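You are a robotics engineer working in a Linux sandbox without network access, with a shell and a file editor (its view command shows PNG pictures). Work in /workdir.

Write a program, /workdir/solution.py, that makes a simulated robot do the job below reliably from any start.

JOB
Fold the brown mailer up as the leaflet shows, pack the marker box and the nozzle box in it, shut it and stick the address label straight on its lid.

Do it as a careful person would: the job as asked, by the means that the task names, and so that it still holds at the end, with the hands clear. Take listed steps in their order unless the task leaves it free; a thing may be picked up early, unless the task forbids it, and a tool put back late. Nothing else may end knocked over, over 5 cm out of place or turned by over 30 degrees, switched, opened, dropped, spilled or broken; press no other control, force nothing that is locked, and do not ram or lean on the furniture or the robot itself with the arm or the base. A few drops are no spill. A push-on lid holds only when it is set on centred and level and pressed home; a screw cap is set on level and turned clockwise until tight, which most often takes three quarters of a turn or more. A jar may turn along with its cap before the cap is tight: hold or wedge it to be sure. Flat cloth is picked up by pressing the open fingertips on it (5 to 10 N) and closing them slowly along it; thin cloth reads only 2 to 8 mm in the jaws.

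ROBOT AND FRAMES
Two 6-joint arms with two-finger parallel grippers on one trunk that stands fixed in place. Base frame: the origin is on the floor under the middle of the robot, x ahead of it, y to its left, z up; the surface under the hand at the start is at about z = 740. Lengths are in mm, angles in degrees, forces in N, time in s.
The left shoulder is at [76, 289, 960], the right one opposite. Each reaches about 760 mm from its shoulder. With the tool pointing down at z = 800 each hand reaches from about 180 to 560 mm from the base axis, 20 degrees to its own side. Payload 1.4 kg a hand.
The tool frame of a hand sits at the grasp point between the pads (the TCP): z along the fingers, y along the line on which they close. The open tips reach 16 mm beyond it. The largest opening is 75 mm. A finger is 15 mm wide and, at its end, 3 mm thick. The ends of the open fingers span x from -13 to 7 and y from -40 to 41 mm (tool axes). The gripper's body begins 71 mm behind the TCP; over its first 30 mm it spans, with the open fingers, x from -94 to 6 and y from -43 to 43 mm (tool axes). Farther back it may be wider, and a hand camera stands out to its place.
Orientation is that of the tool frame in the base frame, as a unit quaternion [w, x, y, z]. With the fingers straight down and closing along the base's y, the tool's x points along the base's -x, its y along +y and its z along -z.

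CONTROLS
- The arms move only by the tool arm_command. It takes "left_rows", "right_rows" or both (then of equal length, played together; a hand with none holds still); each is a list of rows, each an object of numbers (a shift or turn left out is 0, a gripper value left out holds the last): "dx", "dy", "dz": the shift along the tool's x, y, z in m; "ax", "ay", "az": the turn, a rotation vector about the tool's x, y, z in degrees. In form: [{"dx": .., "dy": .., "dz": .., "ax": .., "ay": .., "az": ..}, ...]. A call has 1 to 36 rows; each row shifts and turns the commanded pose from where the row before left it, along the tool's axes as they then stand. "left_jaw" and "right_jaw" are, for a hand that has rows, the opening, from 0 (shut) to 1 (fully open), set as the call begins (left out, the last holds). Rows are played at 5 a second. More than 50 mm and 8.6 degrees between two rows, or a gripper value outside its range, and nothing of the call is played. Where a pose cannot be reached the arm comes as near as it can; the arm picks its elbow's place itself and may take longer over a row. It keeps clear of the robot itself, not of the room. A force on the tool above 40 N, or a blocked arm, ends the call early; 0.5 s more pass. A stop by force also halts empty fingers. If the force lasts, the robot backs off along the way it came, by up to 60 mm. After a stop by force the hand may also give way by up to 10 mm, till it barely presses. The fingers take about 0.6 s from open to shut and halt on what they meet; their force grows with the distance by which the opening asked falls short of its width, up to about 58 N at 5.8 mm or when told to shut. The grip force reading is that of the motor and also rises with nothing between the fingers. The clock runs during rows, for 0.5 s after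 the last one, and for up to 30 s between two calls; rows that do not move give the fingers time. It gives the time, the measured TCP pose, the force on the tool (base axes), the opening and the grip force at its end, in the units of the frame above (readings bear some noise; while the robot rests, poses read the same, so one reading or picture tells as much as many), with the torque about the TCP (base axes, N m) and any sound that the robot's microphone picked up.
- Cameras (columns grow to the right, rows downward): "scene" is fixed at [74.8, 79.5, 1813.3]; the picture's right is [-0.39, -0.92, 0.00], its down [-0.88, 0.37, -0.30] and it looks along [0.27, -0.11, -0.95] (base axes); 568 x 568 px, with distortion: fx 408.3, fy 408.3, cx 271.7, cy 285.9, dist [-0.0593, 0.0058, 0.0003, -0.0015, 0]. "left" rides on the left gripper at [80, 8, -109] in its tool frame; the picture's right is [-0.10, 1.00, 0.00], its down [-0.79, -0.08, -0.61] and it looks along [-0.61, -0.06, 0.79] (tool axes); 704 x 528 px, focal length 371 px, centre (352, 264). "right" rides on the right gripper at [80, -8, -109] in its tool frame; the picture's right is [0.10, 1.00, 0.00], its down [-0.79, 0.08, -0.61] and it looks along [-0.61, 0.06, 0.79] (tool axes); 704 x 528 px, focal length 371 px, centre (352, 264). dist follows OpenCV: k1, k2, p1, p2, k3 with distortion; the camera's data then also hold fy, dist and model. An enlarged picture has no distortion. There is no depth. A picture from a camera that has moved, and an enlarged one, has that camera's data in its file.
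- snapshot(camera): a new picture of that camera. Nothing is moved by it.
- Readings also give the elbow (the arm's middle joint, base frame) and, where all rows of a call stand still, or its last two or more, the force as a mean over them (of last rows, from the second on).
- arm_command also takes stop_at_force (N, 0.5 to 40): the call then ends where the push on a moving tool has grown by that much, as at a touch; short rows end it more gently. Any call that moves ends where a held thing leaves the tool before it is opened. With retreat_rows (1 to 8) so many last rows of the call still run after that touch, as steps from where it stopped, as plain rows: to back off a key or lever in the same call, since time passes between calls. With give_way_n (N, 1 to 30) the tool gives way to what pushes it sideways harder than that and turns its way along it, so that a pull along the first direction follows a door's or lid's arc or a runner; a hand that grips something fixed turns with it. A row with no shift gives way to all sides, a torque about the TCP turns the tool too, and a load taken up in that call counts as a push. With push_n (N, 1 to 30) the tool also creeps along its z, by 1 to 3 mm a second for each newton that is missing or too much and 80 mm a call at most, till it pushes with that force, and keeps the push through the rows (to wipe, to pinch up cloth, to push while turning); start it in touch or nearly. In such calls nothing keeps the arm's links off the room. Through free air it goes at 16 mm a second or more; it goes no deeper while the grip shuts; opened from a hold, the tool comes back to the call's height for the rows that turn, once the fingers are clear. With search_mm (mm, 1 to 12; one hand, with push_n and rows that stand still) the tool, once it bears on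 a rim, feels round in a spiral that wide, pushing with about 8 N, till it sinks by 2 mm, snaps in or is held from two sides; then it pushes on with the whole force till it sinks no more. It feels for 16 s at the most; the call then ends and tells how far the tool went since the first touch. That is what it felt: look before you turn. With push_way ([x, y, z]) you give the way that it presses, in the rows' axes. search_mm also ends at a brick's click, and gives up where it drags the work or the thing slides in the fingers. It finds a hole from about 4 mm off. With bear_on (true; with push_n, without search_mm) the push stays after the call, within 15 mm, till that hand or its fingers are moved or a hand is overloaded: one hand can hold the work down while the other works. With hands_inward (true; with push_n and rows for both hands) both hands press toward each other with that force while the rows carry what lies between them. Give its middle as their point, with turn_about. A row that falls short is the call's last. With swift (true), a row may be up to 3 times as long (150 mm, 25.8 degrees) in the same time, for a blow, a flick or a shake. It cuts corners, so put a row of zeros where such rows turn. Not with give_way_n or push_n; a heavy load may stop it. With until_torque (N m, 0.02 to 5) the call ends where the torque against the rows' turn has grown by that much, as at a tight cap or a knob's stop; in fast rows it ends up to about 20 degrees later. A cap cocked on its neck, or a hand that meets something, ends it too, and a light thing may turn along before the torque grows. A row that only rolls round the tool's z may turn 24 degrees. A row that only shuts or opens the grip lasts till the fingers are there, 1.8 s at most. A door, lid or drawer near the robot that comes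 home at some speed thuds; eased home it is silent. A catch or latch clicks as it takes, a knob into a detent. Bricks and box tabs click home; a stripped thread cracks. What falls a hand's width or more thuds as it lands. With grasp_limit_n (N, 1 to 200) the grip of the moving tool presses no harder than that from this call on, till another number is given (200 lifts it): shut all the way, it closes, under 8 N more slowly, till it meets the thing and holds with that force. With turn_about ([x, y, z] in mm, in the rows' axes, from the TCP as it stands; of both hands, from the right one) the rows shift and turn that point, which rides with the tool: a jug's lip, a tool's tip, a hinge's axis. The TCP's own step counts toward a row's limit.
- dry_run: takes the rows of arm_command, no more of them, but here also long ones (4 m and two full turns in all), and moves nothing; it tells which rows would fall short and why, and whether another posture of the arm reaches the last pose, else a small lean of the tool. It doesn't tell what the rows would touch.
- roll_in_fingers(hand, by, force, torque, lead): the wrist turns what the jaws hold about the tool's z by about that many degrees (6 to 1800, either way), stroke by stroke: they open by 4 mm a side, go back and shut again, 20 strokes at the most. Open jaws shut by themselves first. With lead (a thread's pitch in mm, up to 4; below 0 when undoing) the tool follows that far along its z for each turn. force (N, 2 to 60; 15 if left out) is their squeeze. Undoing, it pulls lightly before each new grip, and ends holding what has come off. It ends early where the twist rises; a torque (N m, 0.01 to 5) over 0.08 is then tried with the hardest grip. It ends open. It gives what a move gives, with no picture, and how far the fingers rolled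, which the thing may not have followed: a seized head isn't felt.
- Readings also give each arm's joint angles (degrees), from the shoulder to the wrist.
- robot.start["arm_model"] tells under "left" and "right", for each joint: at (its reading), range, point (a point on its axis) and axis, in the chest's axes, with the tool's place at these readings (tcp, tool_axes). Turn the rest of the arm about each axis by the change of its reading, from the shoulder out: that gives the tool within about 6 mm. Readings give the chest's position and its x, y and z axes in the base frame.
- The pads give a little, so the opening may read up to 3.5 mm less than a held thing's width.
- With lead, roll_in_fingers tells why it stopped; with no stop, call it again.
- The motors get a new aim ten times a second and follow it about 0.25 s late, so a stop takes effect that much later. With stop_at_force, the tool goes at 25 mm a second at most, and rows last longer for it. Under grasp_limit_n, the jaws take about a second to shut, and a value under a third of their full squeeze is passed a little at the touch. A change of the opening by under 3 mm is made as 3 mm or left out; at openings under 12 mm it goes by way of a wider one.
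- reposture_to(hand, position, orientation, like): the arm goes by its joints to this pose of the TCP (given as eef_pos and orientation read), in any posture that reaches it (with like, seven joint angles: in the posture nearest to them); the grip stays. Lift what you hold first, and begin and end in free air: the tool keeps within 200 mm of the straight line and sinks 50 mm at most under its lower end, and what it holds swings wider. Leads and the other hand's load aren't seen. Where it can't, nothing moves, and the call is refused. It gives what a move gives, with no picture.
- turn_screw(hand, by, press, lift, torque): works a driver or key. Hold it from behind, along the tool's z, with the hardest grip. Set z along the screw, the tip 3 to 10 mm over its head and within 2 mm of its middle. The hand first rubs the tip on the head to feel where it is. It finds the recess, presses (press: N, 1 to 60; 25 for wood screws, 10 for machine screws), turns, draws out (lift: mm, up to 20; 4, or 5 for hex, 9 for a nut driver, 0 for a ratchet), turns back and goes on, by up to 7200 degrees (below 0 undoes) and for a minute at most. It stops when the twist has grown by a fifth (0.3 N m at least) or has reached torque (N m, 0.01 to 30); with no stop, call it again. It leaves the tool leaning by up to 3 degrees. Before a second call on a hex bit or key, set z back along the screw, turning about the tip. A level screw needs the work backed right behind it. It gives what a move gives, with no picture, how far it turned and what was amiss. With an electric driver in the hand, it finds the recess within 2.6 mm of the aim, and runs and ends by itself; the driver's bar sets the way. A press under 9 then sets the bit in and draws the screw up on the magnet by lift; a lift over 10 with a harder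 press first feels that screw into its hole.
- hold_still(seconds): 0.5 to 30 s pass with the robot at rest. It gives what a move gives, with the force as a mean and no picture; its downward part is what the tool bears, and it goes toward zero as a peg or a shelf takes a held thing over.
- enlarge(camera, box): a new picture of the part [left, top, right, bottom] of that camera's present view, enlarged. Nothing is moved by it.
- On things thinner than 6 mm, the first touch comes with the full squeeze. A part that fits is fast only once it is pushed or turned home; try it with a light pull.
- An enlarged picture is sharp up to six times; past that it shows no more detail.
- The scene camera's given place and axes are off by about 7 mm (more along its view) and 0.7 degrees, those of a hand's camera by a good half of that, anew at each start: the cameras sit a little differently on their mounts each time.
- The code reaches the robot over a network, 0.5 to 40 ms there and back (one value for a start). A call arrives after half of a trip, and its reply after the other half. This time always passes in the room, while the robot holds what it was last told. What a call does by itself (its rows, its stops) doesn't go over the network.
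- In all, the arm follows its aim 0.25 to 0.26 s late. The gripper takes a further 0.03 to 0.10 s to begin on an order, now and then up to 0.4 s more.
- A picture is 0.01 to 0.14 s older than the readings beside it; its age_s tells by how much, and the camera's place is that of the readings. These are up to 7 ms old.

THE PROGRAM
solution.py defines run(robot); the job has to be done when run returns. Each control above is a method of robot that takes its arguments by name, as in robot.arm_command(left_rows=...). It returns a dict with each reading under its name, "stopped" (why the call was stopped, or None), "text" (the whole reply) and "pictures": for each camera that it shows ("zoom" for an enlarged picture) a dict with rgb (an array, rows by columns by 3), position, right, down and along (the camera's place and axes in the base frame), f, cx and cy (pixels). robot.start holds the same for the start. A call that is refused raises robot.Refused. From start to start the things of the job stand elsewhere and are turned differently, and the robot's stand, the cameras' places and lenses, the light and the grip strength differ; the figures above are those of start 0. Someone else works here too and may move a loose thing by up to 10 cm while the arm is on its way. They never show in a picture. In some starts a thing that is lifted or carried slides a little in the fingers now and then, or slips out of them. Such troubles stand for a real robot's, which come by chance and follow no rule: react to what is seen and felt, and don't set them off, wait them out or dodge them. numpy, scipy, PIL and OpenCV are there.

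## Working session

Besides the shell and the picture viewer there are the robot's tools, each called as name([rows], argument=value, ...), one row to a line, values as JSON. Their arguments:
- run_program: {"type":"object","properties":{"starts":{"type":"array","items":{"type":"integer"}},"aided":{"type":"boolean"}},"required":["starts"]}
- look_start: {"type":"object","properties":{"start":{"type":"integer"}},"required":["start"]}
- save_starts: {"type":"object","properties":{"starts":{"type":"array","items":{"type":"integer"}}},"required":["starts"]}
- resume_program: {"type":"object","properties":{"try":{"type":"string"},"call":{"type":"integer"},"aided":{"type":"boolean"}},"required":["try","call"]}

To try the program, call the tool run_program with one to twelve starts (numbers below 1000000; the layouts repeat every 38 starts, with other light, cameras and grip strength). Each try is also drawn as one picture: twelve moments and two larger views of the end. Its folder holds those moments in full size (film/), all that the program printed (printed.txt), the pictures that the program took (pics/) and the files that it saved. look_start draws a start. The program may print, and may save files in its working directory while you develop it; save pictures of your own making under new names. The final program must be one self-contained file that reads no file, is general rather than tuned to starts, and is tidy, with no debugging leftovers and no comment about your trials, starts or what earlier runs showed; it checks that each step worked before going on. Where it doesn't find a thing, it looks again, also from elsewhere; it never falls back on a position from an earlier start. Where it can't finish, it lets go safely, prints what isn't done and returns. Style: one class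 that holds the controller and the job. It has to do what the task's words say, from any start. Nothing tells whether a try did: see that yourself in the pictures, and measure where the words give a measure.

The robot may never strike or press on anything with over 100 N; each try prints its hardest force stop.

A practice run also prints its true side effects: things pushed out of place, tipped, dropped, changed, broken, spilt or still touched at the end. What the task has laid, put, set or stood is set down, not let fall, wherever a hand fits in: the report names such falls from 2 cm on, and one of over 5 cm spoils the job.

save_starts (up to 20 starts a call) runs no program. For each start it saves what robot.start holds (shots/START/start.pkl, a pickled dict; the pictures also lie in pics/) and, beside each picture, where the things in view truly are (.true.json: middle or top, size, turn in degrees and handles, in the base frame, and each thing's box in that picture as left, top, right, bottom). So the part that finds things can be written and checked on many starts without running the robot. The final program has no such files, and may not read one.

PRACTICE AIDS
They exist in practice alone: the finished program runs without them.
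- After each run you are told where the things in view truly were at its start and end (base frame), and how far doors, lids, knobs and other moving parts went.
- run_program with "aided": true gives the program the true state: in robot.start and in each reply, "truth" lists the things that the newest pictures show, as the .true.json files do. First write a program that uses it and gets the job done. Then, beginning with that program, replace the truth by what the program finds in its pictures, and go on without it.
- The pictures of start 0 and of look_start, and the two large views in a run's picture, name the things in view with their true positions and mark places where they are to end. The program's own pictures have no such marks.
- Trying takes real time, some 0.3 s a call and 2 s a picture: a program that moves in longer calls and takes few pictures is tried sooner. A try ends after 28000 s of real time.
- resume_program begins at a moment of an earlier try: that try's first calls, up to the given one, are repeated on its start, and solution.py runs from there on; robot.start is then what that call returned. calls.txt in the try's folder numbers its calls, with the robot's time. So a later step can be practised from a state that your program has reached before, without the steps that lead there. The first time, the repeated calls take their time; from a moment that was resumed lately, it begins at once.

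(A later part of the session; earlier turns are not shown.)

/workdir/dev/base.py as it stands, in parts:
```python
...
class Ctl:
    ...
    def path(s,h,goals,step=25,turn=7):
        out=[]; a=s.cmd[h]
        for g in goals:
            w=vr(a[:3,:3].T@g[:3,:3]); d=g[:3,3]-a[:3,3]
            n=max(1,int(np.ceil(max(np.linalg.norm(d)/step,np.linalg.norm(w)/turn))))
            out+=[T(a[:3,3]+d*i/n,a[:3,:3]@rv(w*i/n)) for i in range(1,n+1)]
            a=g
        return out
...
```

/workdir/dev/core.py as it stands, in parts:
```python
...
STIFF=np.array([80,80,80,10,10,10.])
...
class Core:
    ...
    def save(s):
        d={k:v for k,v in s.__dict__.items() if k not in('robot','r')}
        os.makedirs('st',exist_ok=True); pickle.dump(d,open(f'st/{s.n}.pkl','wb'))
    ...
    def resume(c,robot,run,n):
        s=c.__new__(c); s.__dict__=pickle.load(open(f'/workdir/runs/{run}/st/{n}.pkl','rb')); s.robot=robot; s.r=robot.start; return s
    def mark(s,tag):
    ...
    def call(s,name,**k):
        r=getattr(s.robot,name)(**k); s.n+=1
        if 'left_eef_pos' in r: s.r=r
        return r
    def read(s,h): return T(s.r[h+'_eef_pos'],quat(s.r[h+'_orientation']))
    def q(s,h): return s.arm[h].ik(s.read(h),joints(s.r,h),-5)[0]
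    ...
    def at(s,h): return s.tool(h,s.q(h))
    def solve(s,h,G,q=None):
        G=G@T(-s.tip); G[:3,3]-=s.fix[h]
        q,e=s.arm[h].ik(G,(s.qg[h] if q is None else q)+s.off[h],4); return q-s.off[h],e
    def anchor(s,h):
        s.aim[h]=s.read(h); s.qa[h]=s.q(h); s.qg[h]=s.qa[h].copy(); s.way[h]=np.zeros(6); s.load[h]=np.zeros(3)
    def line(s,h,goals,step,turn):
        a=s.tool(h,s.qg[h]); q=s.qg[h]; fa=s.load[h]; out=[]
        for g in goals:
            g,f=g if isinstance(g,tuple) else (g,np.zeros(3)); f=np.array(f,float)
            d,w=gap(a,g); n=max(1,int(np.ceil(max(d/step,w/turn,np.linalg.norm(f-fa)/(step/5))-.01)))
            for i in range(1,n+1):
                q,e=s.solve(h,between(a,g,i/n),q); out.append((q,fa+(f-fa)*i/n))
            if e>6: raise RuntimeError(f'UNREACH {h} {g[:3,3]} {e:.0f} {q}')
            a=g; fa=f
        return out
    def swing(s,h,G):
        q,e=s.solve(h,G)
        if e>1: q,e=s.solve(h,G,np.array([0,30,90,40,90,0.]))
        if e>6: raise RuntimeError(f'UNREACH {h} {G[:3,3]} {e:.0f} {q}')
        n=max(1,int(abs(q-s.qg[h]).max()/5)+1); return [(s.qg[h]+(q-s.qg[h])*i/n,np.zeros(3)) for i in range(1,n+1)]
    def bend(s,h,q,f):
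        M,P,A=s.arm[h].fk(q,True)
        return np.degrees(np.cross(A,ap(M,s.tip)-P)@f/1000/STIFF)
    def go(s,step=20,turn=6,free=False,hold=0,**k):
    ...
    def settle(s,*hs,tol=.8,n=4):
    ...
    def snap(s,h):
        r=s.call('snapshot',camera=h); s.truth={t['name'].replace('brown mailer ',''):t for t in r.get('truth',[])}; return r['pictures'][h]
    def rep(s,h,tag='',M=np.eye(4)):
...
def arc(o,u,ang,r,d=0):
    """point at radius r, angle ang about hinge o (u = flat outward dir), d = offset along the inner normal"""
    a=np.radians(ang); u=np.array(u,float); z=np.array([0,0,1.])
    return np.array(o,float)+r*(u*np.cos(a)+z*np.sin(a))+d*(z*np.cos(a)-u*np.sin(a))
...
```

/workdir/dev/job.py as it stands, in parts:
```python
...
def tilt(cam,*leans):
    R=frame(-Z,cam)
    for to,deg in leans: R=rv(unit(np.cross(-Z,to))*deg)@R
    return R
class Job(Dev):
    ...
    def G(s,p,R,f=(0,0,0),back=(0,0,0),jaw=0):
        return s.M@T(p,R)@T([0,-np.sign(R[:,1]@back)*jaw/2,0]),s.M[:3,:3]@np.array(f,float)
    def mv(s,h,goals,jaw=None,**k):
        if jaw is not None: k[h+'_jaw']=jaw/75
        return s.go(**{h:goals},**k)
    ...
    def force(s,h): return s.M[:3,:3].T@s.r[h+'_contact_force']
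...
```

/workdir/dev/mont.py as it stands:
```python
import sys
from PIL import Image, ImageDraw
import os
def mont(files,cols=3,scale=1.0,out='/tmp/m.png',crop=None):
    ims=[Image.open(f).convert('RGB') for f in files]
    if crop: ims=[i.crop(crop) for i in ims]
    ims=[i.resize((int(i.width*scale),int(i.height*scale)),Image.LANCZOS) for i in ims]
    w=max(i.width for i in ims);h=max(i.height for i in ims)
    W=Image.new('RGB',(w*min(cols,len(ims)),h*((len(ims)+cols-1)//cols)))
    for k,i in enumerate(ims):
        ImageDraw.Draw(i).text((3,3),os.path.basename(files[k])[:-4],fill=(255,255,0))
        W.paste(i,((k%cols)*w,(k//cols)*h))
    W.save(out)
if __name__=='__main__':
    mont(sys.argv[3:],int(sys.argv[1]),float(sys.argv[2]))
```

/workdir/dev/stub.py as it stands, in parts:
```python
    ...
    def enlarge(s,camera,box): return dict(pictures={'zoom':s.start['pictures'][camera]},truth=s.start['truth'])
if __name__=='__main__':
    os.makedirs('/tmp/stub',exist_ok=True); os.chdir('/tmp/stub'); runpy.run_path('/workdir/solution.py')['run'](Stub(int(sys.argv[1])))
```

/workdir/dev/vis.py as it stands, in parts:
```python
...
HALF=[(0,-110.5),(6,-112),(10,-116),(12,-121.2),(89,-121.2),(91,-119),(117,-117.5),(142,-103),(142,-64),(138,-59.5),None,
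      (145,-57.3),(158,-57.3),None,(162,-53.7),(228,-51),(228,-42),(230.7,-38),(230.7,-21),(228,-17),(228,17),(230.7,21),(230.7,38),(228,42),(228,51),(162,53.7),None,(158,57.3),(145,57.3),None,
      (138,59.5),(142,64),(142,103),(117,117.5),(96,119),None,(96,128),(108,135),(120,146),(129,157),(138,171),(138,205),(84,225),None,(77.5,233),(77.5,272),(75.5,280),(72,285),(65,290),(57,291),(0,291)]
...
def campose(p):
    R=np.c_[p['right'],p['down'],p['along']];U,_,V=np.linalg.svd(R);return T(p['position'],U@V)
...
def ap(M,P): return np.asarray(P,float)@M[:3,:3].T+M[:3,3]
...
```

run_program(starts=[35], aided=true)

```text
start 35: the program ran to its end; ended at 52 s after 37 calls; force stops 0; side effects: parcel is still touched; picture: runs/024_start35/film.png
truly, at the start (base frame, mm): brown mailer middle [408.0, -31.0, 741.0], turned -90.0 degrees; marker box middle [412.0, 330.0, 758.0], turned 32.0 degrees; brown mailer inside top [412.0, -31.0, 743.0], turned -90.0 degrees; nozzle box middle [483.0, 375.0, 758.0], turned 32.0 degrees; address label middle [463.0, -379.0, 815.0], turned -95.0 degrees; brown mailer right front ear middle [321.0, -147.0, 741.0], turned to -0.0 degrees (shut 90.0, open 0.0); brown mailer front wall middle [319.0, -32.0, 741.0], turned to 0.0 degrees (shut 90.0, open 0.0); brown mailer right outer wall middle [408.0, -157.0, 741.0], turned to -0.0 degrees (shut 90.0, open 0.0); brown mailer right wall top middle [409.0, -193.0, 741.0], turned to 0.0 degrees (shut 90.0, open 0.0); brown mailer right inner wall middle [409.0, -228.0, 741.0], turned to 0.0 degrees (shut 90.0, open 0.0); brown mailer left front ear middle [320.0, 83.0, 741.0], turned to -0.0 degrees (shut 90.0, open 0.0); brown mailer left wall top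 middle [407.0, 131.0, 741.0], turned to 0.0 degrees (shut 90.0, open 0.0); brown mailer left inner wall middle [407.0, 166.0, 741.0], turned to 0.0 degrees (shut 90.0, open 0.0); brown mailer left outer wall middle [407.0, 95.0, 741.0], turned to -0.0 degrees (shut 90.0, open 0.0); brown mailer right back ear middle [496.0, -146.0, 741.0], turned to 0.0 degrees (shut 90.0, open 0.0); brown mailer back wall middle [497.0, -31.0, 741.0], turned to -0.0 degrees (shut 90.0, open 0.0)
truly, at the end (base frame, mm): brown mailer middle [383.0, -26.0, 741.0], turned -90.0 degrees; marker box middle [412.0, 330.0, 758.0], turned 32.0 degrees; brown mailer inside top [387.0, -26.0, 743.0], turned -90.0 degrees; nozzle box middle [483.0, 375.0, 758.0], turned 32.0 degrees; address label middle [463.0, -379.0, 815.0], turned -95.0 degrees; brown mailer left outer wall middle [383.0, 100.0, 741.0], turned to 0.0 degrees (shut 90.0, open 0.0); brown mailer right front ear middle [296.0, -141.0, 742.0], turned to 0.0 degrees (shut 90.0, open 0.0); brown mailer left wall top middle [383.0, 136.0, 742.0], turned to 0.0 degrees (shut 90.0, open 0.0); brown mailer left back ear middle [471.0, 89.0, 742.0], turned to 0.0 degrees (shut 90.0, open 0.0); brown mailer left front ear middle [296.0, 89.0, 742.0], turned to 0.0 degrees (shut 90.0, open 0.0); brown mailer right outer wall middle [384.0, -152.0, 742.0], turned to 0.0 degrees (shut 90.0, open 0.0); brown mailer front wall middle [295.0, -26.0, 742.0], turned to 0.1 degrees (shut 90.0, open 0.0); brown mailer back wall middle [473.0, -26.0, 741.0], turned to 0.0 degrees (shut 90.0, open 0.0); brown mailer right wall top middle [384.0, -188.0, 742.0], turned to -0.0 degrees (shut 90.0, open 0.0); brown mailer left inner wall middle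 [383.0, 171.0, 742.0], turned to 0.0 degrees (shut 90.0, open 0.0); brown mailer right inner wall middle [384.0, -223.0, 742.0], turned to -0.0 degrees (shut 90.0, open 0.0)
truly, parts that move: brown mailer right front ear turns from 90 (shut) to 0 (open) degrees: -0 at the start, -0 to -0 on the way, 0 at the end; brown mailer front wall turns from 90 (shut) to 0 (open) degrees: 0 at the start, 0 to 0.2 on the way, 0.1 at the end; brown mailer right outer wall turns from 90 (shut) to 0 (open) degrees: -0 at the start, -0 to 0.1 on the way, 0 at the end; brown mailer right wall top turns from 90 (shut) to 0 (open) degrees: 0 at the start, 0 to 0 on the way, -0 at the end; brown mailer right inner wall turns from 90 (shut) to 0 (open) degrees: 0 at the start, 0 to 0 on the way, -0 at the end; brown mailer left front ear turns from 90 (shut) to 0 (open) degrees: -0 at the start, -0 to -0 on the way, 0 at the end; brown mailer left wall top turns from 90 (shut) to 0 (open) degrees: 0 at the start, 0 to 0 on the way, 0 at the end; brown mailer left inner wall turns from 90 (shut) to 0 (open) degrees: 0 at the start, 0 to 0 on the way, 0 at the end
1   | M (array([0., 0., 1.]), -90.0, 0)
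7 drag r tip [ 4.  11.7  3.4] err [ 4.  11.7 -0.6] F [-0.8  5.1  6.2] lag [ 0.9  1.4  1.7  2.2 -1.8  0.5]
9 dragged  | M (array([13., 24.,  2.]), -90.0, 0)
17 drag r tip [ 6.7 13.3  3.2] err [ 6.7 13.3 -0.8] F [-0.1  4.6  6.3] lag [ 1.1  1.1  2.3  1.2 -1.9  1. ]
20 dragged  | M (array([ 6., 23.,  2.]), -90.0, 0)
24 held  | M (array([0., 0., 1.]), -90.0, 0)
== MARK held 25
33 pre r tip [ 72.3 -90.    3.4] err [2.3 1.5 0.2] F [-0.  -3.5  1.7] lag [-0.7  0.3 -1.2 -4.1  2.1 -0.9]
34 up r tip [ 70.  -66.8  29.5] err [ 0.  21.   4.7] F [ 1.1 -0.5 -2.7] lag [ 0.  -1.  -1.3 -1.   0.  -0.3]
35 peel  | M (array([0., 0., 1.]), -90.0, 0)
37 60  | M (array([0., 0., 1.]), -90.0, 0)
```

```bash
cd /workdir; cat > solution.py <<'E'
import sys; sys.path.insert(0,'/workdir/dev')
from job import *
def run(robot):
    s=Job.resume(robot,'024_start35',25); h='right'; u=-Y; L=64.8; o=np.array([70,-56.4,0]); e=o+u*L; jaw=60; pre=5
    Q=lambda p,f=(0,0,0),d=8:s.G(p,tilt(X,(-u,d)),f,u,jaw)
    def pic(tag):
        r=s.call('enlarge',camera=h,box=[380,170,500,260]); t=[t['now'] for t in r['truth'] if 'front wall' in t['name']]
        print(s.n,tag,ap(np.linalg.inv(s.M)@s.at(h),[0,np.sign(tilt(X)[:,1]@u)*jaw/2,0]),s.force(h),t)
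    s.mv(h,[Q(e+u*8+Z*25)],jaw=jaw)
    s.mv(h,[Q(e+u*5+Z*6)],step=5); s.settle(h); s.snap(h); pic('above')
    s.mv(h,[Q(e+u*5-Z,-1.5*Z)],step=2); pic('land')
    s.mv(h,[Q(e-Z,-3*u-3*Z),Q(e-Z,-pre*u-3*Z)],step=5); pic('pre')
    for f in (-1.5,0,1,2,3):
        s.mv(h,[Q(e-Z,-pre*u+f*Z)],step=2); pic(str(f))
E
```

```text
(no output)
```

resume_program(try="024_start35", call=25, aided=true)

```text
start 35: the program ran to its end; ended at 50 s after 22 calls; force stops 0; side effects: parcel is still touched; parcel front is still touched; picture: runs/025_start35/film.png
truly, at the start (base frame, mm): brown mailer middle [408.0, -31.0, 741.0], turned -90.0 degrees; marker box middle [412.0, 330.0, 758.0], turned 32.0 degrees; brown mailer inside top [412.0, -31.0, 743.0], turned -90.0 degrees; nozzle box middle [483.0, 375.0, 758.0], turned 32.0 degrees; address label middle [463.0, -379.0, 815.0], turned -95.0 degrees; brown mailer right front ear middle [321.0, -147.0, 741.0], turned to -0.0 degrees (shut 90.0, open 0.0); brown mailer front wall middle [319.0, -32.0, 741.0], turned to 0.0 degrees (shut 90.0, open 0.0); brown mailer right outer wall middle [408.0, -157.0, 741.0], turned to -0.0 degrees (shut 90.0, open 0.0); brown mailer right wall top middle [409.0, -193.0, 741.0], turned to 0.0 degrees (shut 90.0, open 0.0); brown mailer right inner wall middle [409.0, -228.0, 741.0], turned to 0.0 degrees (shut 90.0, open 0.0); brown mailer left front ear middle [320.0, 83.0, 741.0], turned to -0.0 degrees (shut 90.0, open 0.0); brown mailer left wall top middle [407.0, 131.0, 741.0], turned to 0.0 degrees (shut 90.0, open 0.0); brown mailer left inner wall middle [407.0, 166.0, 741.0], turned to 0.0 degrees (shut 90.0, open 0.0); brown mailer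 left outer wall middle [407.0, 95.0, 741.0], turned to -0.0 degrees (shut 90.0, open 0.0); brown mailer right back ear middle [496.0, -146.0, 741.0], turned to 0.0 degrees (shut 90.0, open 0.0); brown mailer back wall middle [497.0, -31.0, 741.0], turned to -0.0 degrees (shut 90.0, open 0.0)
truly, at the end (base frame, mm): brown mailer middle [384.0, -26.0, 741.0], turned -90.0 degrees; marker box middle [412.0, 330.0, 758.0], turned 32.0 degrees; brown mailer inside top [388.0, -26.0, 743.0], turned -90.0 degrees; nozzle box middle [483.0, 375.0, 758.0], turned 32.0 degrees; address label middle [463.0, -379.0, 815.0], turned -95.0 degrees; brown mailer right front ear middle [297.0, -141.0, 743.0], turned to 0.0 degrees (shut 90.0, open 0.0); brown mailer left outer wall middle [383.0, 100.0, 741.0], turned to 0.0 degrees (shut 90.0, open 0.0); brown mailer front wall middle [295.0, -26.0, 743.0], turned to 2.1 degrees (shut 90.0, open 0.0); brown mailer left wall top middle [383.0, 136.0, 742.0], turned to 0.0 degrees (shut 90.0, open 0.0); brown mailer left back ear middle [471.0, 90.0, 742.0], turned to 0.0 degrees (shut 90.0, open 0.0); brown mailer left front ear middle [296.0, 89.0, 743.0], turned to 0.0 degrees (shut 90.0, open 0.0); brown mailer right outer wall middle [385.0, -152.0, 742.0], turned to -0.0 degrees (shut 90.0, open 0.0); brown mailer back wall middle [473.0, -25.0, 741.0], turned to 0.0 degrees (shut 90.0, open 0.0); brown mailer left inner wall middle [383.0, 171.0, 742.0], turned to 0.0 degrees (shut 90.0, open 0.0); brown mailer right wall top middle [385.0, -188.0, 742.0], turned to -0.0 degrees (shut 90.0, open 0.0); brown mailer right inner wall middle [385.0, -223.0, 742.0], turned to -0.0 degrees (shut 90.0, open 0.0)
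truly, parts that move: brown mailer right front ear turns from 90 (shut) to 0 (open) degrees: -0 at the start, -0 to -0 on the way, 0 at the end; brown mailer front wall turns from 90 (shut) to 0 (open) degrees: 0 at the start, 0 to 2.1 on the way, 2.1 at the end; brown mailer right outer wall turns from 90 (shut) to 0 (open) degrees: -0 at the start, -0 to 0.1 on the way, -0 at the end; brown mailer right wall top turns from 90 (shut) to 0 (open) degrees: 0 at the start, 0 to 0 on the way, -0 at the end; brown mailer right inner wall turns from 90 (shut) to 0 (open) degrees: 0 at the start, 0 to 0 on the way, -0 at the end; brown mailer left front ear turns from 90 (shut) to 0 (open) degrees: -0 at the start, -0 to -0 on the way, 0 at the end; brown mailer left wall top turns from 90 (shut) to 0 (open) degrees: 0 at the start, 0 to 0 on the way, 0 at the end; brown mailer left inner wall turns from 90 (shut) to 0 (open) degrees: 0 at the start, 0 to 0 on the way, 0 at the end
33 above [  68.6 -126.1    7.2] [-0.7  1.2 -0.7] [0.1]
35 land [  71.9 -130.5   -1.6] [1.1 0.5 4.7] [0.1]
37 pre [  71.4 -118.8   -0.8] [-0.2 -3.3 -0.4] [0.0]
39 -1.5 [  71.6 -118.6   -0.8] [-0.1 -4.3 -0.4] [0.0]
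41 0 [  71.7 -118.3   -0.3] [ 0.5 -4.7 -1.4] [0.3]
43 1 [  71.8 -118.     0.3] [ 0.7 -5.  -2.1] [0.8]
45 2 [  72.  -117.5    1.3] [ 1.7 -5.5 -2. ] [1.6]
47 3 [  72.  -117.2    1.9] [-0.3 -5.4 -2.3] [2.1]
```

```bash
cd /workdir; ls runs/025_start35/pics | tr '\n' ' '; python dev/mont.py 3 0.55 $(ls runs/025_start35/pics/*zoom.png | sed -n '1,3p;5p;7,8p')
```

```text
039_right.json 039_right.png 040_zoom.json 040_zoom.png 043_zoom.json 043_zoom.png 045_zoom.json 045_zoom.png 047_zoom.json 047_zoom.png 049_zoom.json 049_zoom.png 052_zoom.json 052_zoom.png 054_zoom.json 054_zoom.png 056_zoom.json 056_zoom.png 
```

View /tmp/m.png

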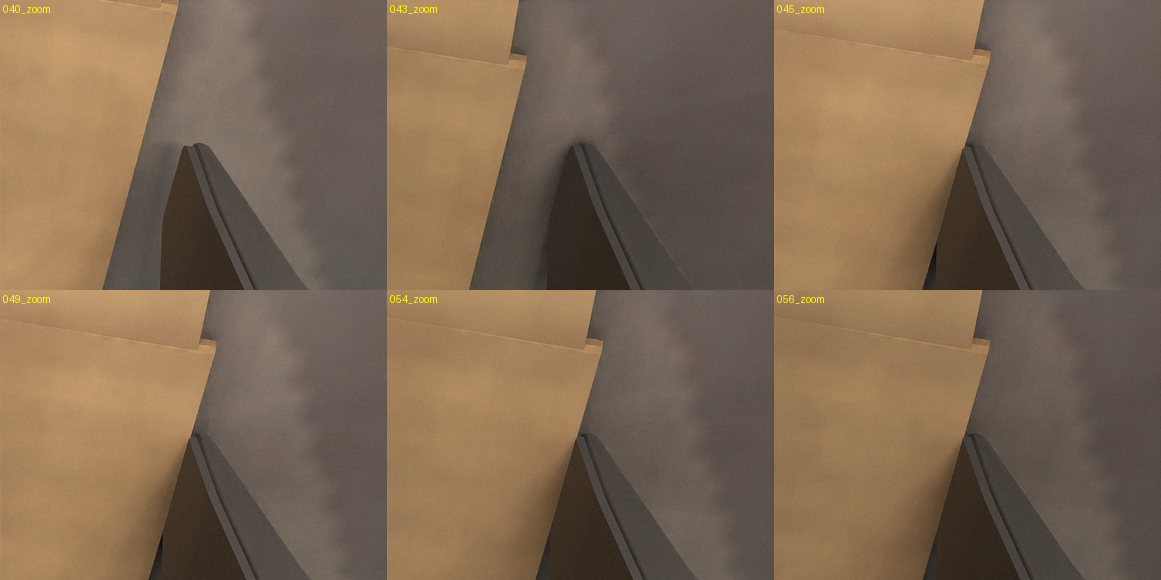

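```bash
cd /workdir; cat > solution.py <<'E'
import sys; sys.path.insert(0,'/workdir/dev')
from job import *
def run(robot):
    s=Job.resume(robot,'024_start35',25); h='right'; u=-Y; L=64.8; o=np.array([70,-56.4,0]); e=o+u*L; jaw=60; pre=5
    Q=lambda p,f=(0,0,0),d=8:s.G(p,tilt(X,(-u,d)),f,u,jaw)
    def pic(tag):
        r=s.call('enlarge',camera=h,box=[380,170,500,260]); t=[t['now'] for t in r['truth'] if 'front wall' in t['name']]
        print(s.n,tag,ap(np.linalg.inv(s.M)@s.at(h),[0,np.sign(tilt(X)[:,1]@u)*jaw/2,0]),s.force(h),t,s.qa[h]-s.q(h))
    s.mv(h,[Q(e+u*8+Z*25)],jaw=jaw)
    s.mv(h,[Q(e+u*5+Z*6)],step=5); s.settle(h)
    s.mv(h,[Q(e+u*5-Z,-1.5*Z)],step=2)
    s.mv(h,[Q(e-Z,-3*u-3*Z),Q(e-Z,-pre*u-3*Z)],step=5)
    s.mv(h,[Q(e-Z,-pre*u+f*Z) for f in (-1.5,0,1,2)],step=2); pic('2')
    for a in (2,4,6,9,12,16,20,25,30,38,46):
        s.mv(h,[Q(arc(o,u,a,L)-Z,arc([0,0,0],u,a,-pre,2))],step=2); pic(str(a))
E
```

```text
(no output)
```

resume_program(try="024_start35", call=25, aided=true)

```text
start 35: the program ran to its end; ended at 60 s after 32 calls; force stops 0; side effects: parcel is still touched; picture: runs/026_start35/film.png
truly, at the start (base frame, mm): brown mailer middle [408.0, -31.0, 741.0], turned -90.0 degrees; marker box middle [412.0, 330.0, 758.0], turned 32.0 degrees; brown mailer inside top [412.0, -31.0, 743.0], turned -90.0 degrees; nozzle box middle [483.0, 375.0, 758.0], turned 32.0 degrees; address label middle [463.0, -379.0, 815.0], turned -95.0 degrees; brown mailer right front ear middle [321.0, -147.0, 741.0], turned to -0.0 degrees (shut 90.0, open 0.0); brown mailer front wall middle [319.0, -32.0, 741.0], turned to 0.0 degrees (shut 90.0, open 0.0); brown mailer right outer wall middle [408.0, -157.0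, 741.0], turned to -0.0 degrees (shut 90.0, open 0.0); brown mailer right wall top middle [409.0, -193.0, 741.0], turned to 0.0 degrees (shut 90.0, open 0.0); brown mailer right inner wall middle [409.0, -228.0, 741.0], turned to 0.0 degrees (shut 90.0, open 0.0); brown mailer left front ear middle [320.0, 83.0, 741.0], turned to -0.0 degrees (shut 90.0, open 0.0); brown mailer left wall top middle [407.0, 131.0, 741.0], turned to 0.0 degrees (shut 90.0, open 0.0); brown mailer left inner wall middle [407.0, 166.0, 741.0], turned to 0.0 degrees (shut 90.0, open 0.0); brown mailer left outer wall middle [407.0, 95.0, 741.0], turned to -0.0 degrees (shut 90.0, open 0.0); brown mailer right back ear middle [496.0, -146.0, 741.0], turned to 0.0 degrees (shut 90.0, open 0.0); brown mailer back wall middle [497.0, -31.0, 741.0], turned to -0.0 degrees (shut 90.0, open 0.0)
truly, at the end (base frame, mm): brown mailer middle [384.0, -26.0, 741.0], turned -89.0 degrees; marker box middle [412.0, 330.0, 758.0], turned 32.0 degrees; brown mailer inside top [388.0, -26.0, 743.0], turned -89.0 degrees; nozzle box middle [483.0, 375.0, 758.0], turned 32.0 degrees; address label middle [463.0, -379.0, 815.0], turned -95.0 degrees; brown mailer left outer wall middle [383.0, 100.0, 741.0], turned to 0.0 degrees (shut 90.0, open 0.0); brown mailer left wall top middle [383.0, 136.0, 742.0], turned to 0.0 degrees (shut 90.0, open 0.0); brown mailer right front ear middle [298.0, -142.0, 742.0], turned to 0.0 degrees (shut 90.0, open 0.0); brown mailer left back ear middle [471.0, 90.0, 742.0], turned to 0.0 degrees (shut 90.0, open 0.0); brown mailer left front ear middle [296.0, 88.0, 742.0], turned to 0.0 degrees (shut 90.0, open 0.0); brown mailer front wall middle [296.0, -27.0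, 742.0], turned to 0.0 degrees (shut 90.0, open 0.0); brown mailer right outer wall middle [386.0, -152.0, 742.0], turned to 0.0 degrees (shut 90.0, open 0.0); brown mailer back wall middle [474.0, -25.0, 741.0], turned to 0.0 degrees (shut 90.0, open 0.0); brown mailer left inner wall middle [383.0, 171.0, 742.0], turned to 0.0 degrees (shut 90.0, open 0.0); brown mailer right wall top middle [386.0, -188.0, 742.0], turned to -0.0 degrees (shut 90.0, open 0.0); brown mailer right inner wall middle [386.0, -223.0, 742.0], turned to -0.0 degrees (shut 90.0, open 0.0)
truly, parts that move: brown mailer right front ear turns from 90 (shut) to 0 (open) degrees: -0 at the start, -0 to -0 on the way, 0 at the end; brown mailer front wall turns from 90 (shut) to 0 (open) degrees: 0 at the start, 0 to 7.9 on the way, 0 at the end; brown mailer right outer wall turns from 90 (shut) to 0 (open) degrees: -0 at the start, -0 to -0 on the way, 0 at the end; brown mailer right wall top turns from 90 (shut) to 0 (open) degrees: 0 at the start, 0 to 0 on the way, -0 at the end; brown mailer right inner wall turns from 90 (shut) to 0 (open) degrees: 0 at the start, 0 to 0 on the way, -0 at the end; brown mailer left front ear turns from 90 (shut) to 0 (open) degrees: -0 at the start, -0 to -0 on the way, 0 at the end; brown mailer left wall top turns from 90 (shut) to 0 (open) degrees: 0 at the start, 0 to 0 on the way, 0 at the end; brown mailer left inner wall turns from 90 (shut) to 0 (open) degrees: 0 at the start, 0 to 0 on the way, 0 at the end
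35 2 [  71.6 -117.7    2. ] [ 1.7 -4.4 -2.1] [2.4] [-0.8 -1.4 -1.3 -4.9  4.1 -1.3]
37 2 [  71.8 -117.1    3.8] [ 0.4 -4.5 -2.9] [3.7] [-0.7 -1.5 -1.2 -4.9  4.  -1.3]
39 4 [  71.9 -117.     4.9] [ 0.5 -4.5 -3. ] [4.8] [-0.8 -1.6 -1.3 -4.7  3.9 -1.1]
41 6 [  72.  -116.7    6.3] [ 0.9 -3.7 -3.1] [6.0] [-0.8 -1.7 -1.4 -4.4  3.7 -1.3]
43 9 [  71.6 -116.6    9.3] [-0.1 -4.9 -3. ] [4.0] [-0.9 -1.6 -1.5 -4.3  3.6 -1.4]
45 12 [ 66.1 -93.1  16.7] [ 0.2 -0.1 -3.2] [0.0] [-0.2 -1.3 -0.8 -1.4  0.5 -0.1]
47 16 [ 67.7 -92.7  19. ] [ 0.4  0.4 -4. ] [0.0] [-0.2 -1.3 -1.3 -0.9 -0.1 -0.1]
49 20 [ 69.7 -92.7  22.2] [-0.6  1.2 -4.7] [0.0] [-0.1 -1.5 -1.2 -1.4 -0.1 -0.2]
51 25 [ 69.4 -89.9  29.7] [ 1.6  0.1 -2.7] [0.0] [-0.1 -0.9 -1.3 -1.4 -0.4 -0.4]
53 30 [ 66.5 -84.3  36.3] [ 1.5  0.2 -0.8] [0.0] [-0.  -0.7 -0.8 -1.1 -0.5 -0.3]
55 38 [ 60.5 -77.2  43.2] [-0.7  0.  -1.2] [0.0] [-0.3 -0.6 -0.6  0.2 -0.6 -0.3]
57 46 [ 59.7 -72.7  49.8] [-0.8 -0.7 -0.8] [0.0] [-0.4 -0.5 -0.4  0.3 -0.6 -0.4]
```

```bash
cd /workdir
python - <<'E'
import re
s=open('dev/core.py').read()
s=s.replace("s.load[h]=np.zeros(3)","s.load[h]=np.zeros(6)")
s=s.replace("else (g,np.zeros(3)); f=np.array(f,float)","else (g,np.zeros(6)); f=np.r_[f,0,0,0][:6]")
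s=s.replace("np.linalg.norm(f-fa)/(step/5)","np.linalg.norm((f-fa)*[1,1,1,.01,.01,.01])/(step/5)")
s=s.replace("*i/n,np.zeros(3)) for","*i/n,np.zeros(6)) for")
s=s.replace("np.cross(A,ap(M,s.tip)-P)@f/1000/STIFF","(np.cross(A,ap(M,s.tip)-P)@f[:3]+A@f[3:])/1000/STIFF")
s=s.replace("s.robot=robot; s.r=robot.start; return s","s.robot=robot; s.r=robot.start; s.load={h:np.r_[f,0,0,0][:6] for h,f in s.load.items()}; return s")
open('dev/core.py','w').write(s)
s=open('dev/job.py').read()
s=s.replace("    def mv(s","""    def W(s,p,R,loads):
        f=sum(np.r_[F,np.cross(np.array(a)-p,F)] for a,F in loads); return s.M@T(p,R),np.r_[s.M[:3,:3]@f[:3],s.M[:3,:3]@f[3:]]
    def mv(s""")
open('dev/job.py','w').write(s)
E
cat > solution.py <<'E'
import sys; sys.path.insert(0,'/workdir/dev')
from job import *
def run(robot):
    s=Job.resume(robot,'024_start35',25); h='right'; u=-Y; L=64.8; o=np.array([70,-56.4,1.4]); N=24; P=12
    def pic(tag):
        r=s.call('enlarge',camera=h,box=[200,130,520,330]); t=[t['now'] for t in r['truth'] if 'front wall' in t['name']]
        W=np.linalg.inv(s.M)@s.at(h); w=s.r[h+'_width']/2*np.sign(tilt(X)[:,1]@u)
        print(s.n,tag,ap(W,[0,w,0]),ap(W,[0,-w,0]),s.force(h),t,s.r[h+'_width'],s.r[h+'_grip_force'])
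    def Q(a,A,n,f,dz=0):
        B=arc(o,u,a,A+0,-1.4); I=o-u*(75-A)+1.4*Z if A>L else o-u*7+1.4*Z
        d=B-I; R=tilt(X,(u,np.degrees(np.arctan2(d[2],d@u))))
        return s.W((B+I)/2+dz*Z,R,[(I,-n*Z),(B,arc([0,0,0],u,a,0,f))])
    s.mv(h,[Q(0,L+3,0,0,25)],jaw=75)
    s.mv(h,[Q(0,L+3,0,0,5)],step=5); s.settle(h); pic('above')
    s.mv(h,[Q(0,L+3,0,0,-1),Q(0,L+3,3,-1,-1),Q(0,L+3,N,-2,-1)],step=5); pic('land')
    s.mv(h,[Q(0,L,N,-2,-1)],jaw=0,grasp_limit_n=P,hold=7); pic('squeeze')
    for a,f in ((0,0),(2,1),(4,1.5),(7,2),(10,3),(14,4),(18,4.5),(23,4),(30,3)):
        s.mv(h,[Q(a,L,N,f,-1)],step=2,turn=1); pic(str(a))
        if s.r[h+'_width']<50: break
E
```

```text
(no output)
```

resume_program(try="024_start35", call=25, aided=true)

```text
start 35: the program ran to its end; ended at 63 s after 29 calls; force stops 0; side effects: parcel is still touched; parcel front is still touched; picture: runs/027_start35/film.png
truly, at the start (base frame, mm): brown mailer middle [408.0, -31.0, 741.0], turned -90.0 degrees; marker box middle [412.0, 330.0, 758.0], turned 32.0 degrees; brown mailer inside top [412.0, -31.0, 743.0], turned -90.0 degrees; nozzle box middle [483.0, 375.0, 758.0], turned 32.0 degrees; address label middle [463.0, -379.0, 815.0], turned -95.0 degrees; brown mailer right front ear middle [321.0, -147.0, 741.0], turned to -0.0 degrees (shut 90.0, open 0.0); brown mailer front wall middle [319.0, -32.0, 741.0], turned to 0.0 degrees (shut 90.0, open 0.0); brown mailer right outer wall middle [408.0, -157.0, 741.0], turned to -0.0 degrees (shut 90.0, open 0.0); brown mailer right wall top middle [409.0, -193.0, 741.0], turned to 0.0 degrees (shut 90.0, open 0.0); brown mailer right inner wall middle [409.0, -228.0, 741.0], turned to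 0.0 degrees (shut 90.0, open 0.0); brown mailer left front ear middle [320.0, 83.0, 741.0], turned to -0.0 degrees (shut 90.0, open 0.0); brown mailer left wall top middle [407.0, 131.0, 741.0], turned to 0.0 degrees (shut 90.0, open 0.0); brown mailer left inner wall middle [407.0, 166.0, 741.0], turned to 0.0 degrees (shut 90.0, open 0.0); brown mailer left outer wall middle [407.0, 95.0, 741.0], turned to -0.0 degrees (shut 90.0, open 0.0); brown mailer right back ear middle [496.0, -146.0, 741.0], turned to 0.0 degrees (shut 90.0, open 0.0); brown mailer back wall middle [497.0, -31.0, 741.0], turned to -0.0 degrees (shut 90.0, open 0.0)
truly, at the end (base frame, mm): brown mailer middle [383.0, -26.0, 741.0], turned -90.0 degrees; marker box middle [412.0, 330.0, 758.0], turned 32.0 degrees; brown mailer inside top [387.0, -26.0, 743.0], turned -90.0 degrees; nozzle box middle [483.0, 375.0, 758.0], turned 32.0 degrees; address label middle [463.0, -379.0, 815.0], turned -95.0 degrees; brown mailer right front ear middle [296.0, -141.0, 744.0], turned to 0.0 degrees (shut 90.0, open 0.0); brown mailer left outer wall middle [383.0, 100.0, 741.0], turned to 0.0 degrees (shut 90.0, open 0.0); brown mailer front wall middle [295.0, -26.0, 744.0], turned to 4.7 degrees (shut 90.0, open 0.0); brown mailer left wall top middle [383.0, 136.0, 742.0], turned to 0.0 degrees (shut 90.0, open 0.0); brown mailer right outer wall middle [383.0, -152.0, 742.0], turned to 0.2 degrees (shut 90.0, open 0.0); brown mailer left back ear middle [471.0, 89.0, 742.0], turned to 0.0 degrees (shut 90.0, open 0.0); brown mailer left front ear middle [296.0, 89.0, 744.0], turned to 0.0 degrees (shut 90.0, open 0.0); brown mailer back wall middle [473.0, -26.0, 741.0], turned to 0.0 degrees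 (shut 90.0, open 0.0); brown mailer right wall top middle [383.0, -188.0, 742.0], turned to -0.0 degrees (shut 90.0, open 0.0); brown mailer left inner wall middle [383.0, 171.0, 742.0], turned to -0.0 degrees (shut 90.0, open 0.0); brown mailer right inner wall middle [383.0, -223.0, 742.0], turned to -0.0 degrees (shut 90.0, open 0.0)
truly, parts that move: brown mailer right front ear turns from 90 (shut) to 0 (open) degrees: -0 at the start, -0 to -0 on the way, 0 at the end; brown mailer front wall turns from 90 (shut) to 0 (open) degrees: 0 at the start, 0 to 22.5 on the way, 4.7 at the end; brown mailer right outer wall turns from 90 (shut) to 0 (open) degrees: -0 at the start, -0 to 0.2 on the way, 0.2 at the end; brown mailer right wall top turns from 90 (shut) to 0 (open) degrees: 0 at the start, 0 to 0 on the way, -0 at the end; brown mailer right inner wall turns from 90 (shut) to 0 (open) degrees: 0 at the start, 0 to 0 on the way, -0 at the end; brown mailer left front ear turns from 90 (shut) to 0 (open) degrees: -0 at the start, -0 to -0 on the way, 0 at the end; brown mailer left wall top turns from 90 (shut) to 0 (open) degrees: 0 at the start, 0 to 0 on the way, 0 at the end; brown mailer left inner wall turns from 90 (shut) to 0 (open) degrees: 0 at the start, 0 to 0 on the way, -0 at the end
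32 above [  71.3 -124.4    5.6] [ 71.1 -49.4   8.4] [ 0.8 -1.8  1.9] [0.1] 75.0 0.0
34 land [  73.1 -130.3   -4.9] [ 73.1 -55.3  -3.6] [-0.4  0.6 26.2] [0.1] 75.0 0.0
36 squeeze [  72.1 -124.9   -4.3] [ 72.1 -54.   -2.8] [ 0.3 -0.8 24.1] [0.1] 70.9 13.7
38 0 [  71.5 -124.2   -3.2] [ 71.5 -53.4  -1.7] [-0.3 -1.2 19.3] [0.2] 70.8 13.3
40 2 [  71.7 -124.3   -1.9] [ 71.5 -53.5  -2. ] [-0.  -1.5 21.1] [1.8] 70.8 13.2
42 4 [  72.  -124.     0.2] [ 71.9 -53.4  -2.3] [-0.4 -1.9 21.4] [3.8] 70.7 12.1
44 7 [  71.9 -123.2    3.9] [ 71.9 -52.8  -2. ] [ 0.3 -0.9 22. ] [7.1] 70.6 12.4
46 10 [  72.  -122.6    6.9] [ 71.9 -52.8  -1.7] [ 0.7 -1.6 20. ] [9.6] 70.4 12.1
48 14 [  72.2 -121.1   11.1] [ 72.1 -52.1  -1.9] [ 0.1 -2.1 19.7] [13.7] 70.2 10.0
50 18 [  72.4 -119.9   15.2] [ 72.2 -52.1  -2. ] [ 0.4 -3.7 19.5] [17.6] 70.0 8.6
52 23 [  72.7 -117.6   20.1] [ 72.5 -54.9  -2. ] [ 1.3 -3.  18.7] [22.5] 66.5 7.7
  >> 53 the right forearm leant on something, up to 15 N
54 30 [ 71.2 -98.   15.3] [ 70.3 -59.5  -2. ] [ 2.7 -4.4 14.8] [4.7] 42.2 0.1
```

```bash
cd /workdir
ls runs/027_start35/film; python dev/mont.py 2 1.0 runs/027_start35/film/11_*.png $(ls runs/027_start35/pics/*zoom.png | tail -2 | head -1)
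```

```text
00_33s.png
01_33s.png
02_39s.png
03_39s.png
04_47s.png
05_47s.png
06_52s.png
07_52s.png
08_58s.png
09_58s.png
10_63s.png
11_63s.png
```

View /tmp/m.png

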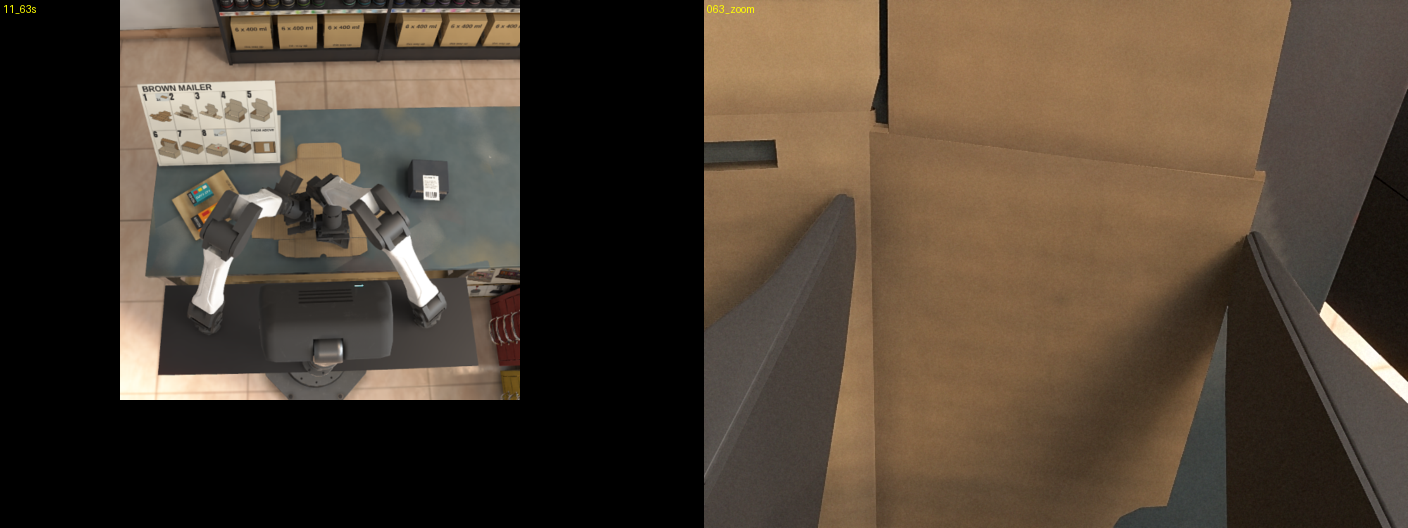

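```bash
cd /workdir; cat > /tmp/k.py <<'E'
import sys; sys.path.insert(0,'/workdir/dev')
from job import *
st=pickle.load(open('/workdir/runs/024_start35/st/25.pkl','rb'))
s=Job.__new__(Job); s.__dict__=st
A=s.arm['left']; q,e=A.ik(T([450,289,756],DOWN),np.array([0,30,90,40,90,0.]))
M,P,Ax=A.fk(q,True); print(q); print(P-[450,289,740]); print(Ax)
for tl in (0,20,26):
  qr,e=s.solve('right',s.M@T([70,-85,12],tilt(X,(-Y,tl))))
  _,Pr,_=s.arm['right'].fk(qr+s.off['right'],True); _,Pl,_=s.arm['left'].fk(s.qg['left']+s.off['left'],True)
  print(tl,qr,Pr[3:].ravel(),Pl[3:].ravel(),np.linalg.norm(Pr[3:,None]-Pl[None,3:],axis=2).ravel())
E
python /tmp/k.py; python - <<'E'
from PIL import Image
a=Image.open('/workdir/runs/027_start35/film/11_63s.png'); print(a.size); a.crop((200,140,420,280)).resize((880,560),Image.LANCZOS).save('/tmp/a.png')
E
python dev/mont.py 2 1 /tmp/a.png shots/3/pics/000_scene.png
```

```text
[ 1.5 49.6 86.5 43.9 90.   1.4]
[[-390.    11.   179.1]
 [-370.    10.4  220. ]
 [-169.1    5.4  391.1]
 [  43.9    0.   256.3]
 [  83.4   -1.   182.3]
 [  43.9    0.   147. ]]
[[ 0.  0. -1.]
 [ 0.  1.  0.]
 [ 0.  1. -0.]
 [ 0.  1. -0.]
 [ 1. -0.  0.]
 [-0.  0.  1.]]
0 [ 46.8  31.4 115.7  31.8  91.2 -39.6] [ 297.3  -51.1 1010.2  324.6  -22.5  936.1  297.3  -51.1  900.9] [355.8 118.1 988.6 409.1  85.3 932.6 377.5  84.5 890.1] [180.4 192.7 198.1 153.3 137.  128.  199.4 179.2 158. ]
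20 [ 40.2  44.3  96.   54.4  78.6 -48. ] [375.  -38.3 996.5 388.9 -26.8 914.5 347.6 -51.1 892. ] [355.8 118.1 988.6 409.1  85.3 932.6 377.5  84.5 890.1] [157.8 143.3 162.5 166.1 115.3 114.5 195.  155.  138.9]
26 [ 38.6  49.2  89.2  61.6  75.5 -50.7] [398.  -34.7 986.8 406.2 -28.4 903.5 361.7 -51.1 886. ] [355.8 118.1 988.6 409.1  85.3 932.6 377.5  84.5 890.1] [158.6 132.2 154.9 176.7 117.4 117.2 198.  151.7 136.6]
(640, 400)
```

View /tmp/m.png

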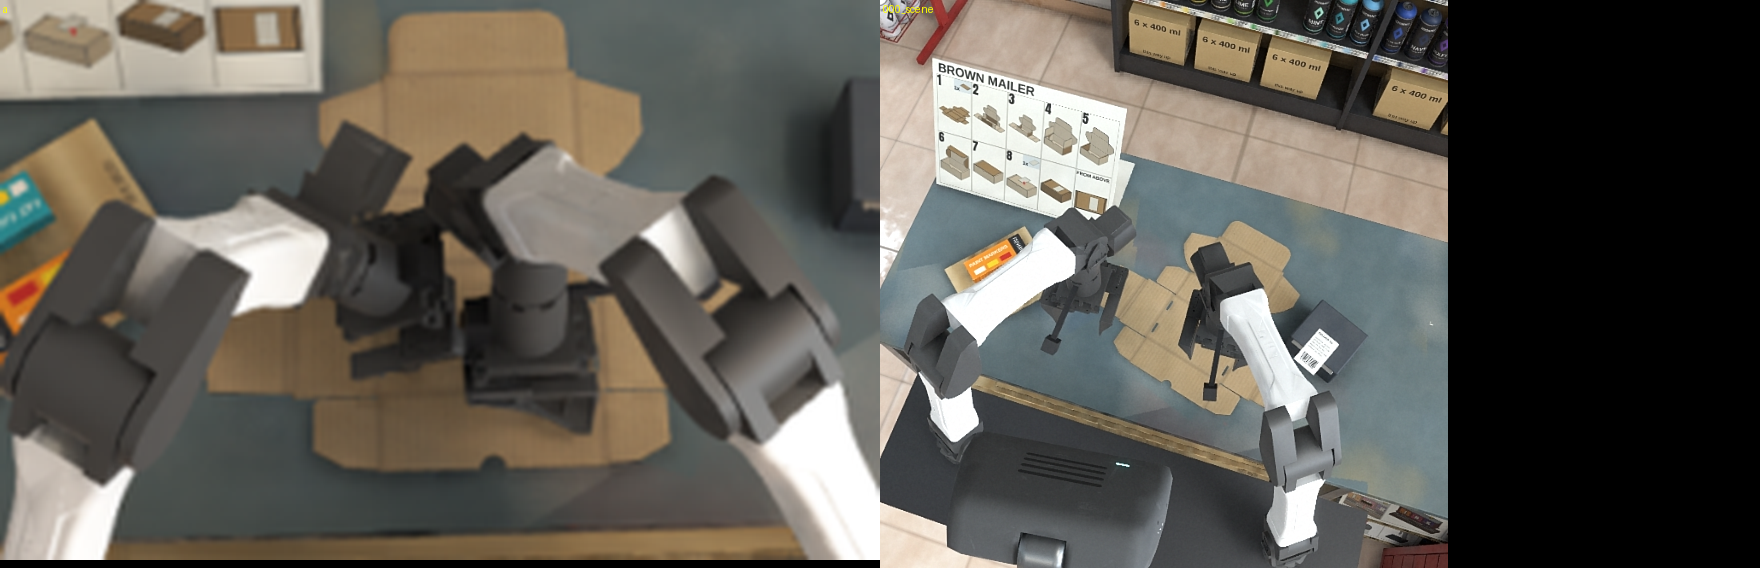

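```bash
cd /workdir
cat > dev/lay.py <<'E'
from vis import *
def truth(i):
    D={}
    for c in ('scene','left','right'):
        for t in json.load(open(f'/workdir/shots/{i}/pics/000_{c}.true.json'))['things']: D[t['name']]=t
    return D
def sproj(p,P):
    C=campose(p); Q=(P-C[:3,3])@C[:3,:3]; x=Q[...,0]/Q[...,2]; y=Q[...,1]/Q[...,2]
    d=p.get('dist',[0]*5); r=x*x+y*y; k=1+d[0]*r+d[1]*r*r+d[4]*r**3
    return np.stack([(x*k+2*d[2]*x*y+d[3]*(r+2*x*x))*p['f']+p['cx'],(y*k+d[2]*(r+2*y*y)+2*d[3]*x*y)*p.get('fy',p['f'])+p['cy']],-1)
def top(p,step=5,z=740):
    xs=np.arange(900,50,-step); ys=np.arange(700,-700,-step); P=np.stack([*np.meshgrid(xs,ys,indexing='ij'),np.full((len(xs),len(ys)),z)],-1)
    u=sproj(p,P).astype('f4'); return cv2.remap(p['rgb'],u[...,0],u[...,1],cv2.INTER_LINEAR)
if __name__=='__main__':
    ims=[]
    for i in range(38):
        s=pickle.load(open(f'/workdir/shots/{i}/start.pkl','rb')); im=np.ascontiguousarray(top(s['pictures']['scene'])); f=lambda x,y:(int((700-y)/5),int((900-x)/5))
        H=np.array([p for p in HALF if p]); O=np.r_[H,H[::-1]*[-1,1]]
        cv2.polylines(im,[np.array([f(360+b,-a) for a,b in O])],True,(255,0,0),1); cv2.putText(im,str(i),(2,14),0,.5,(255,255,0),2); ims.append(im)
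    ims+=[ims[0]*0]*4
    cv2.imwrite('/tmp/m.png',np.vstack([np.hstack(ims[k:k+6]) for k in range(0,42,6)])[...,::-1])
E
cd dev; python lay.py
```

```text
(no output)
```

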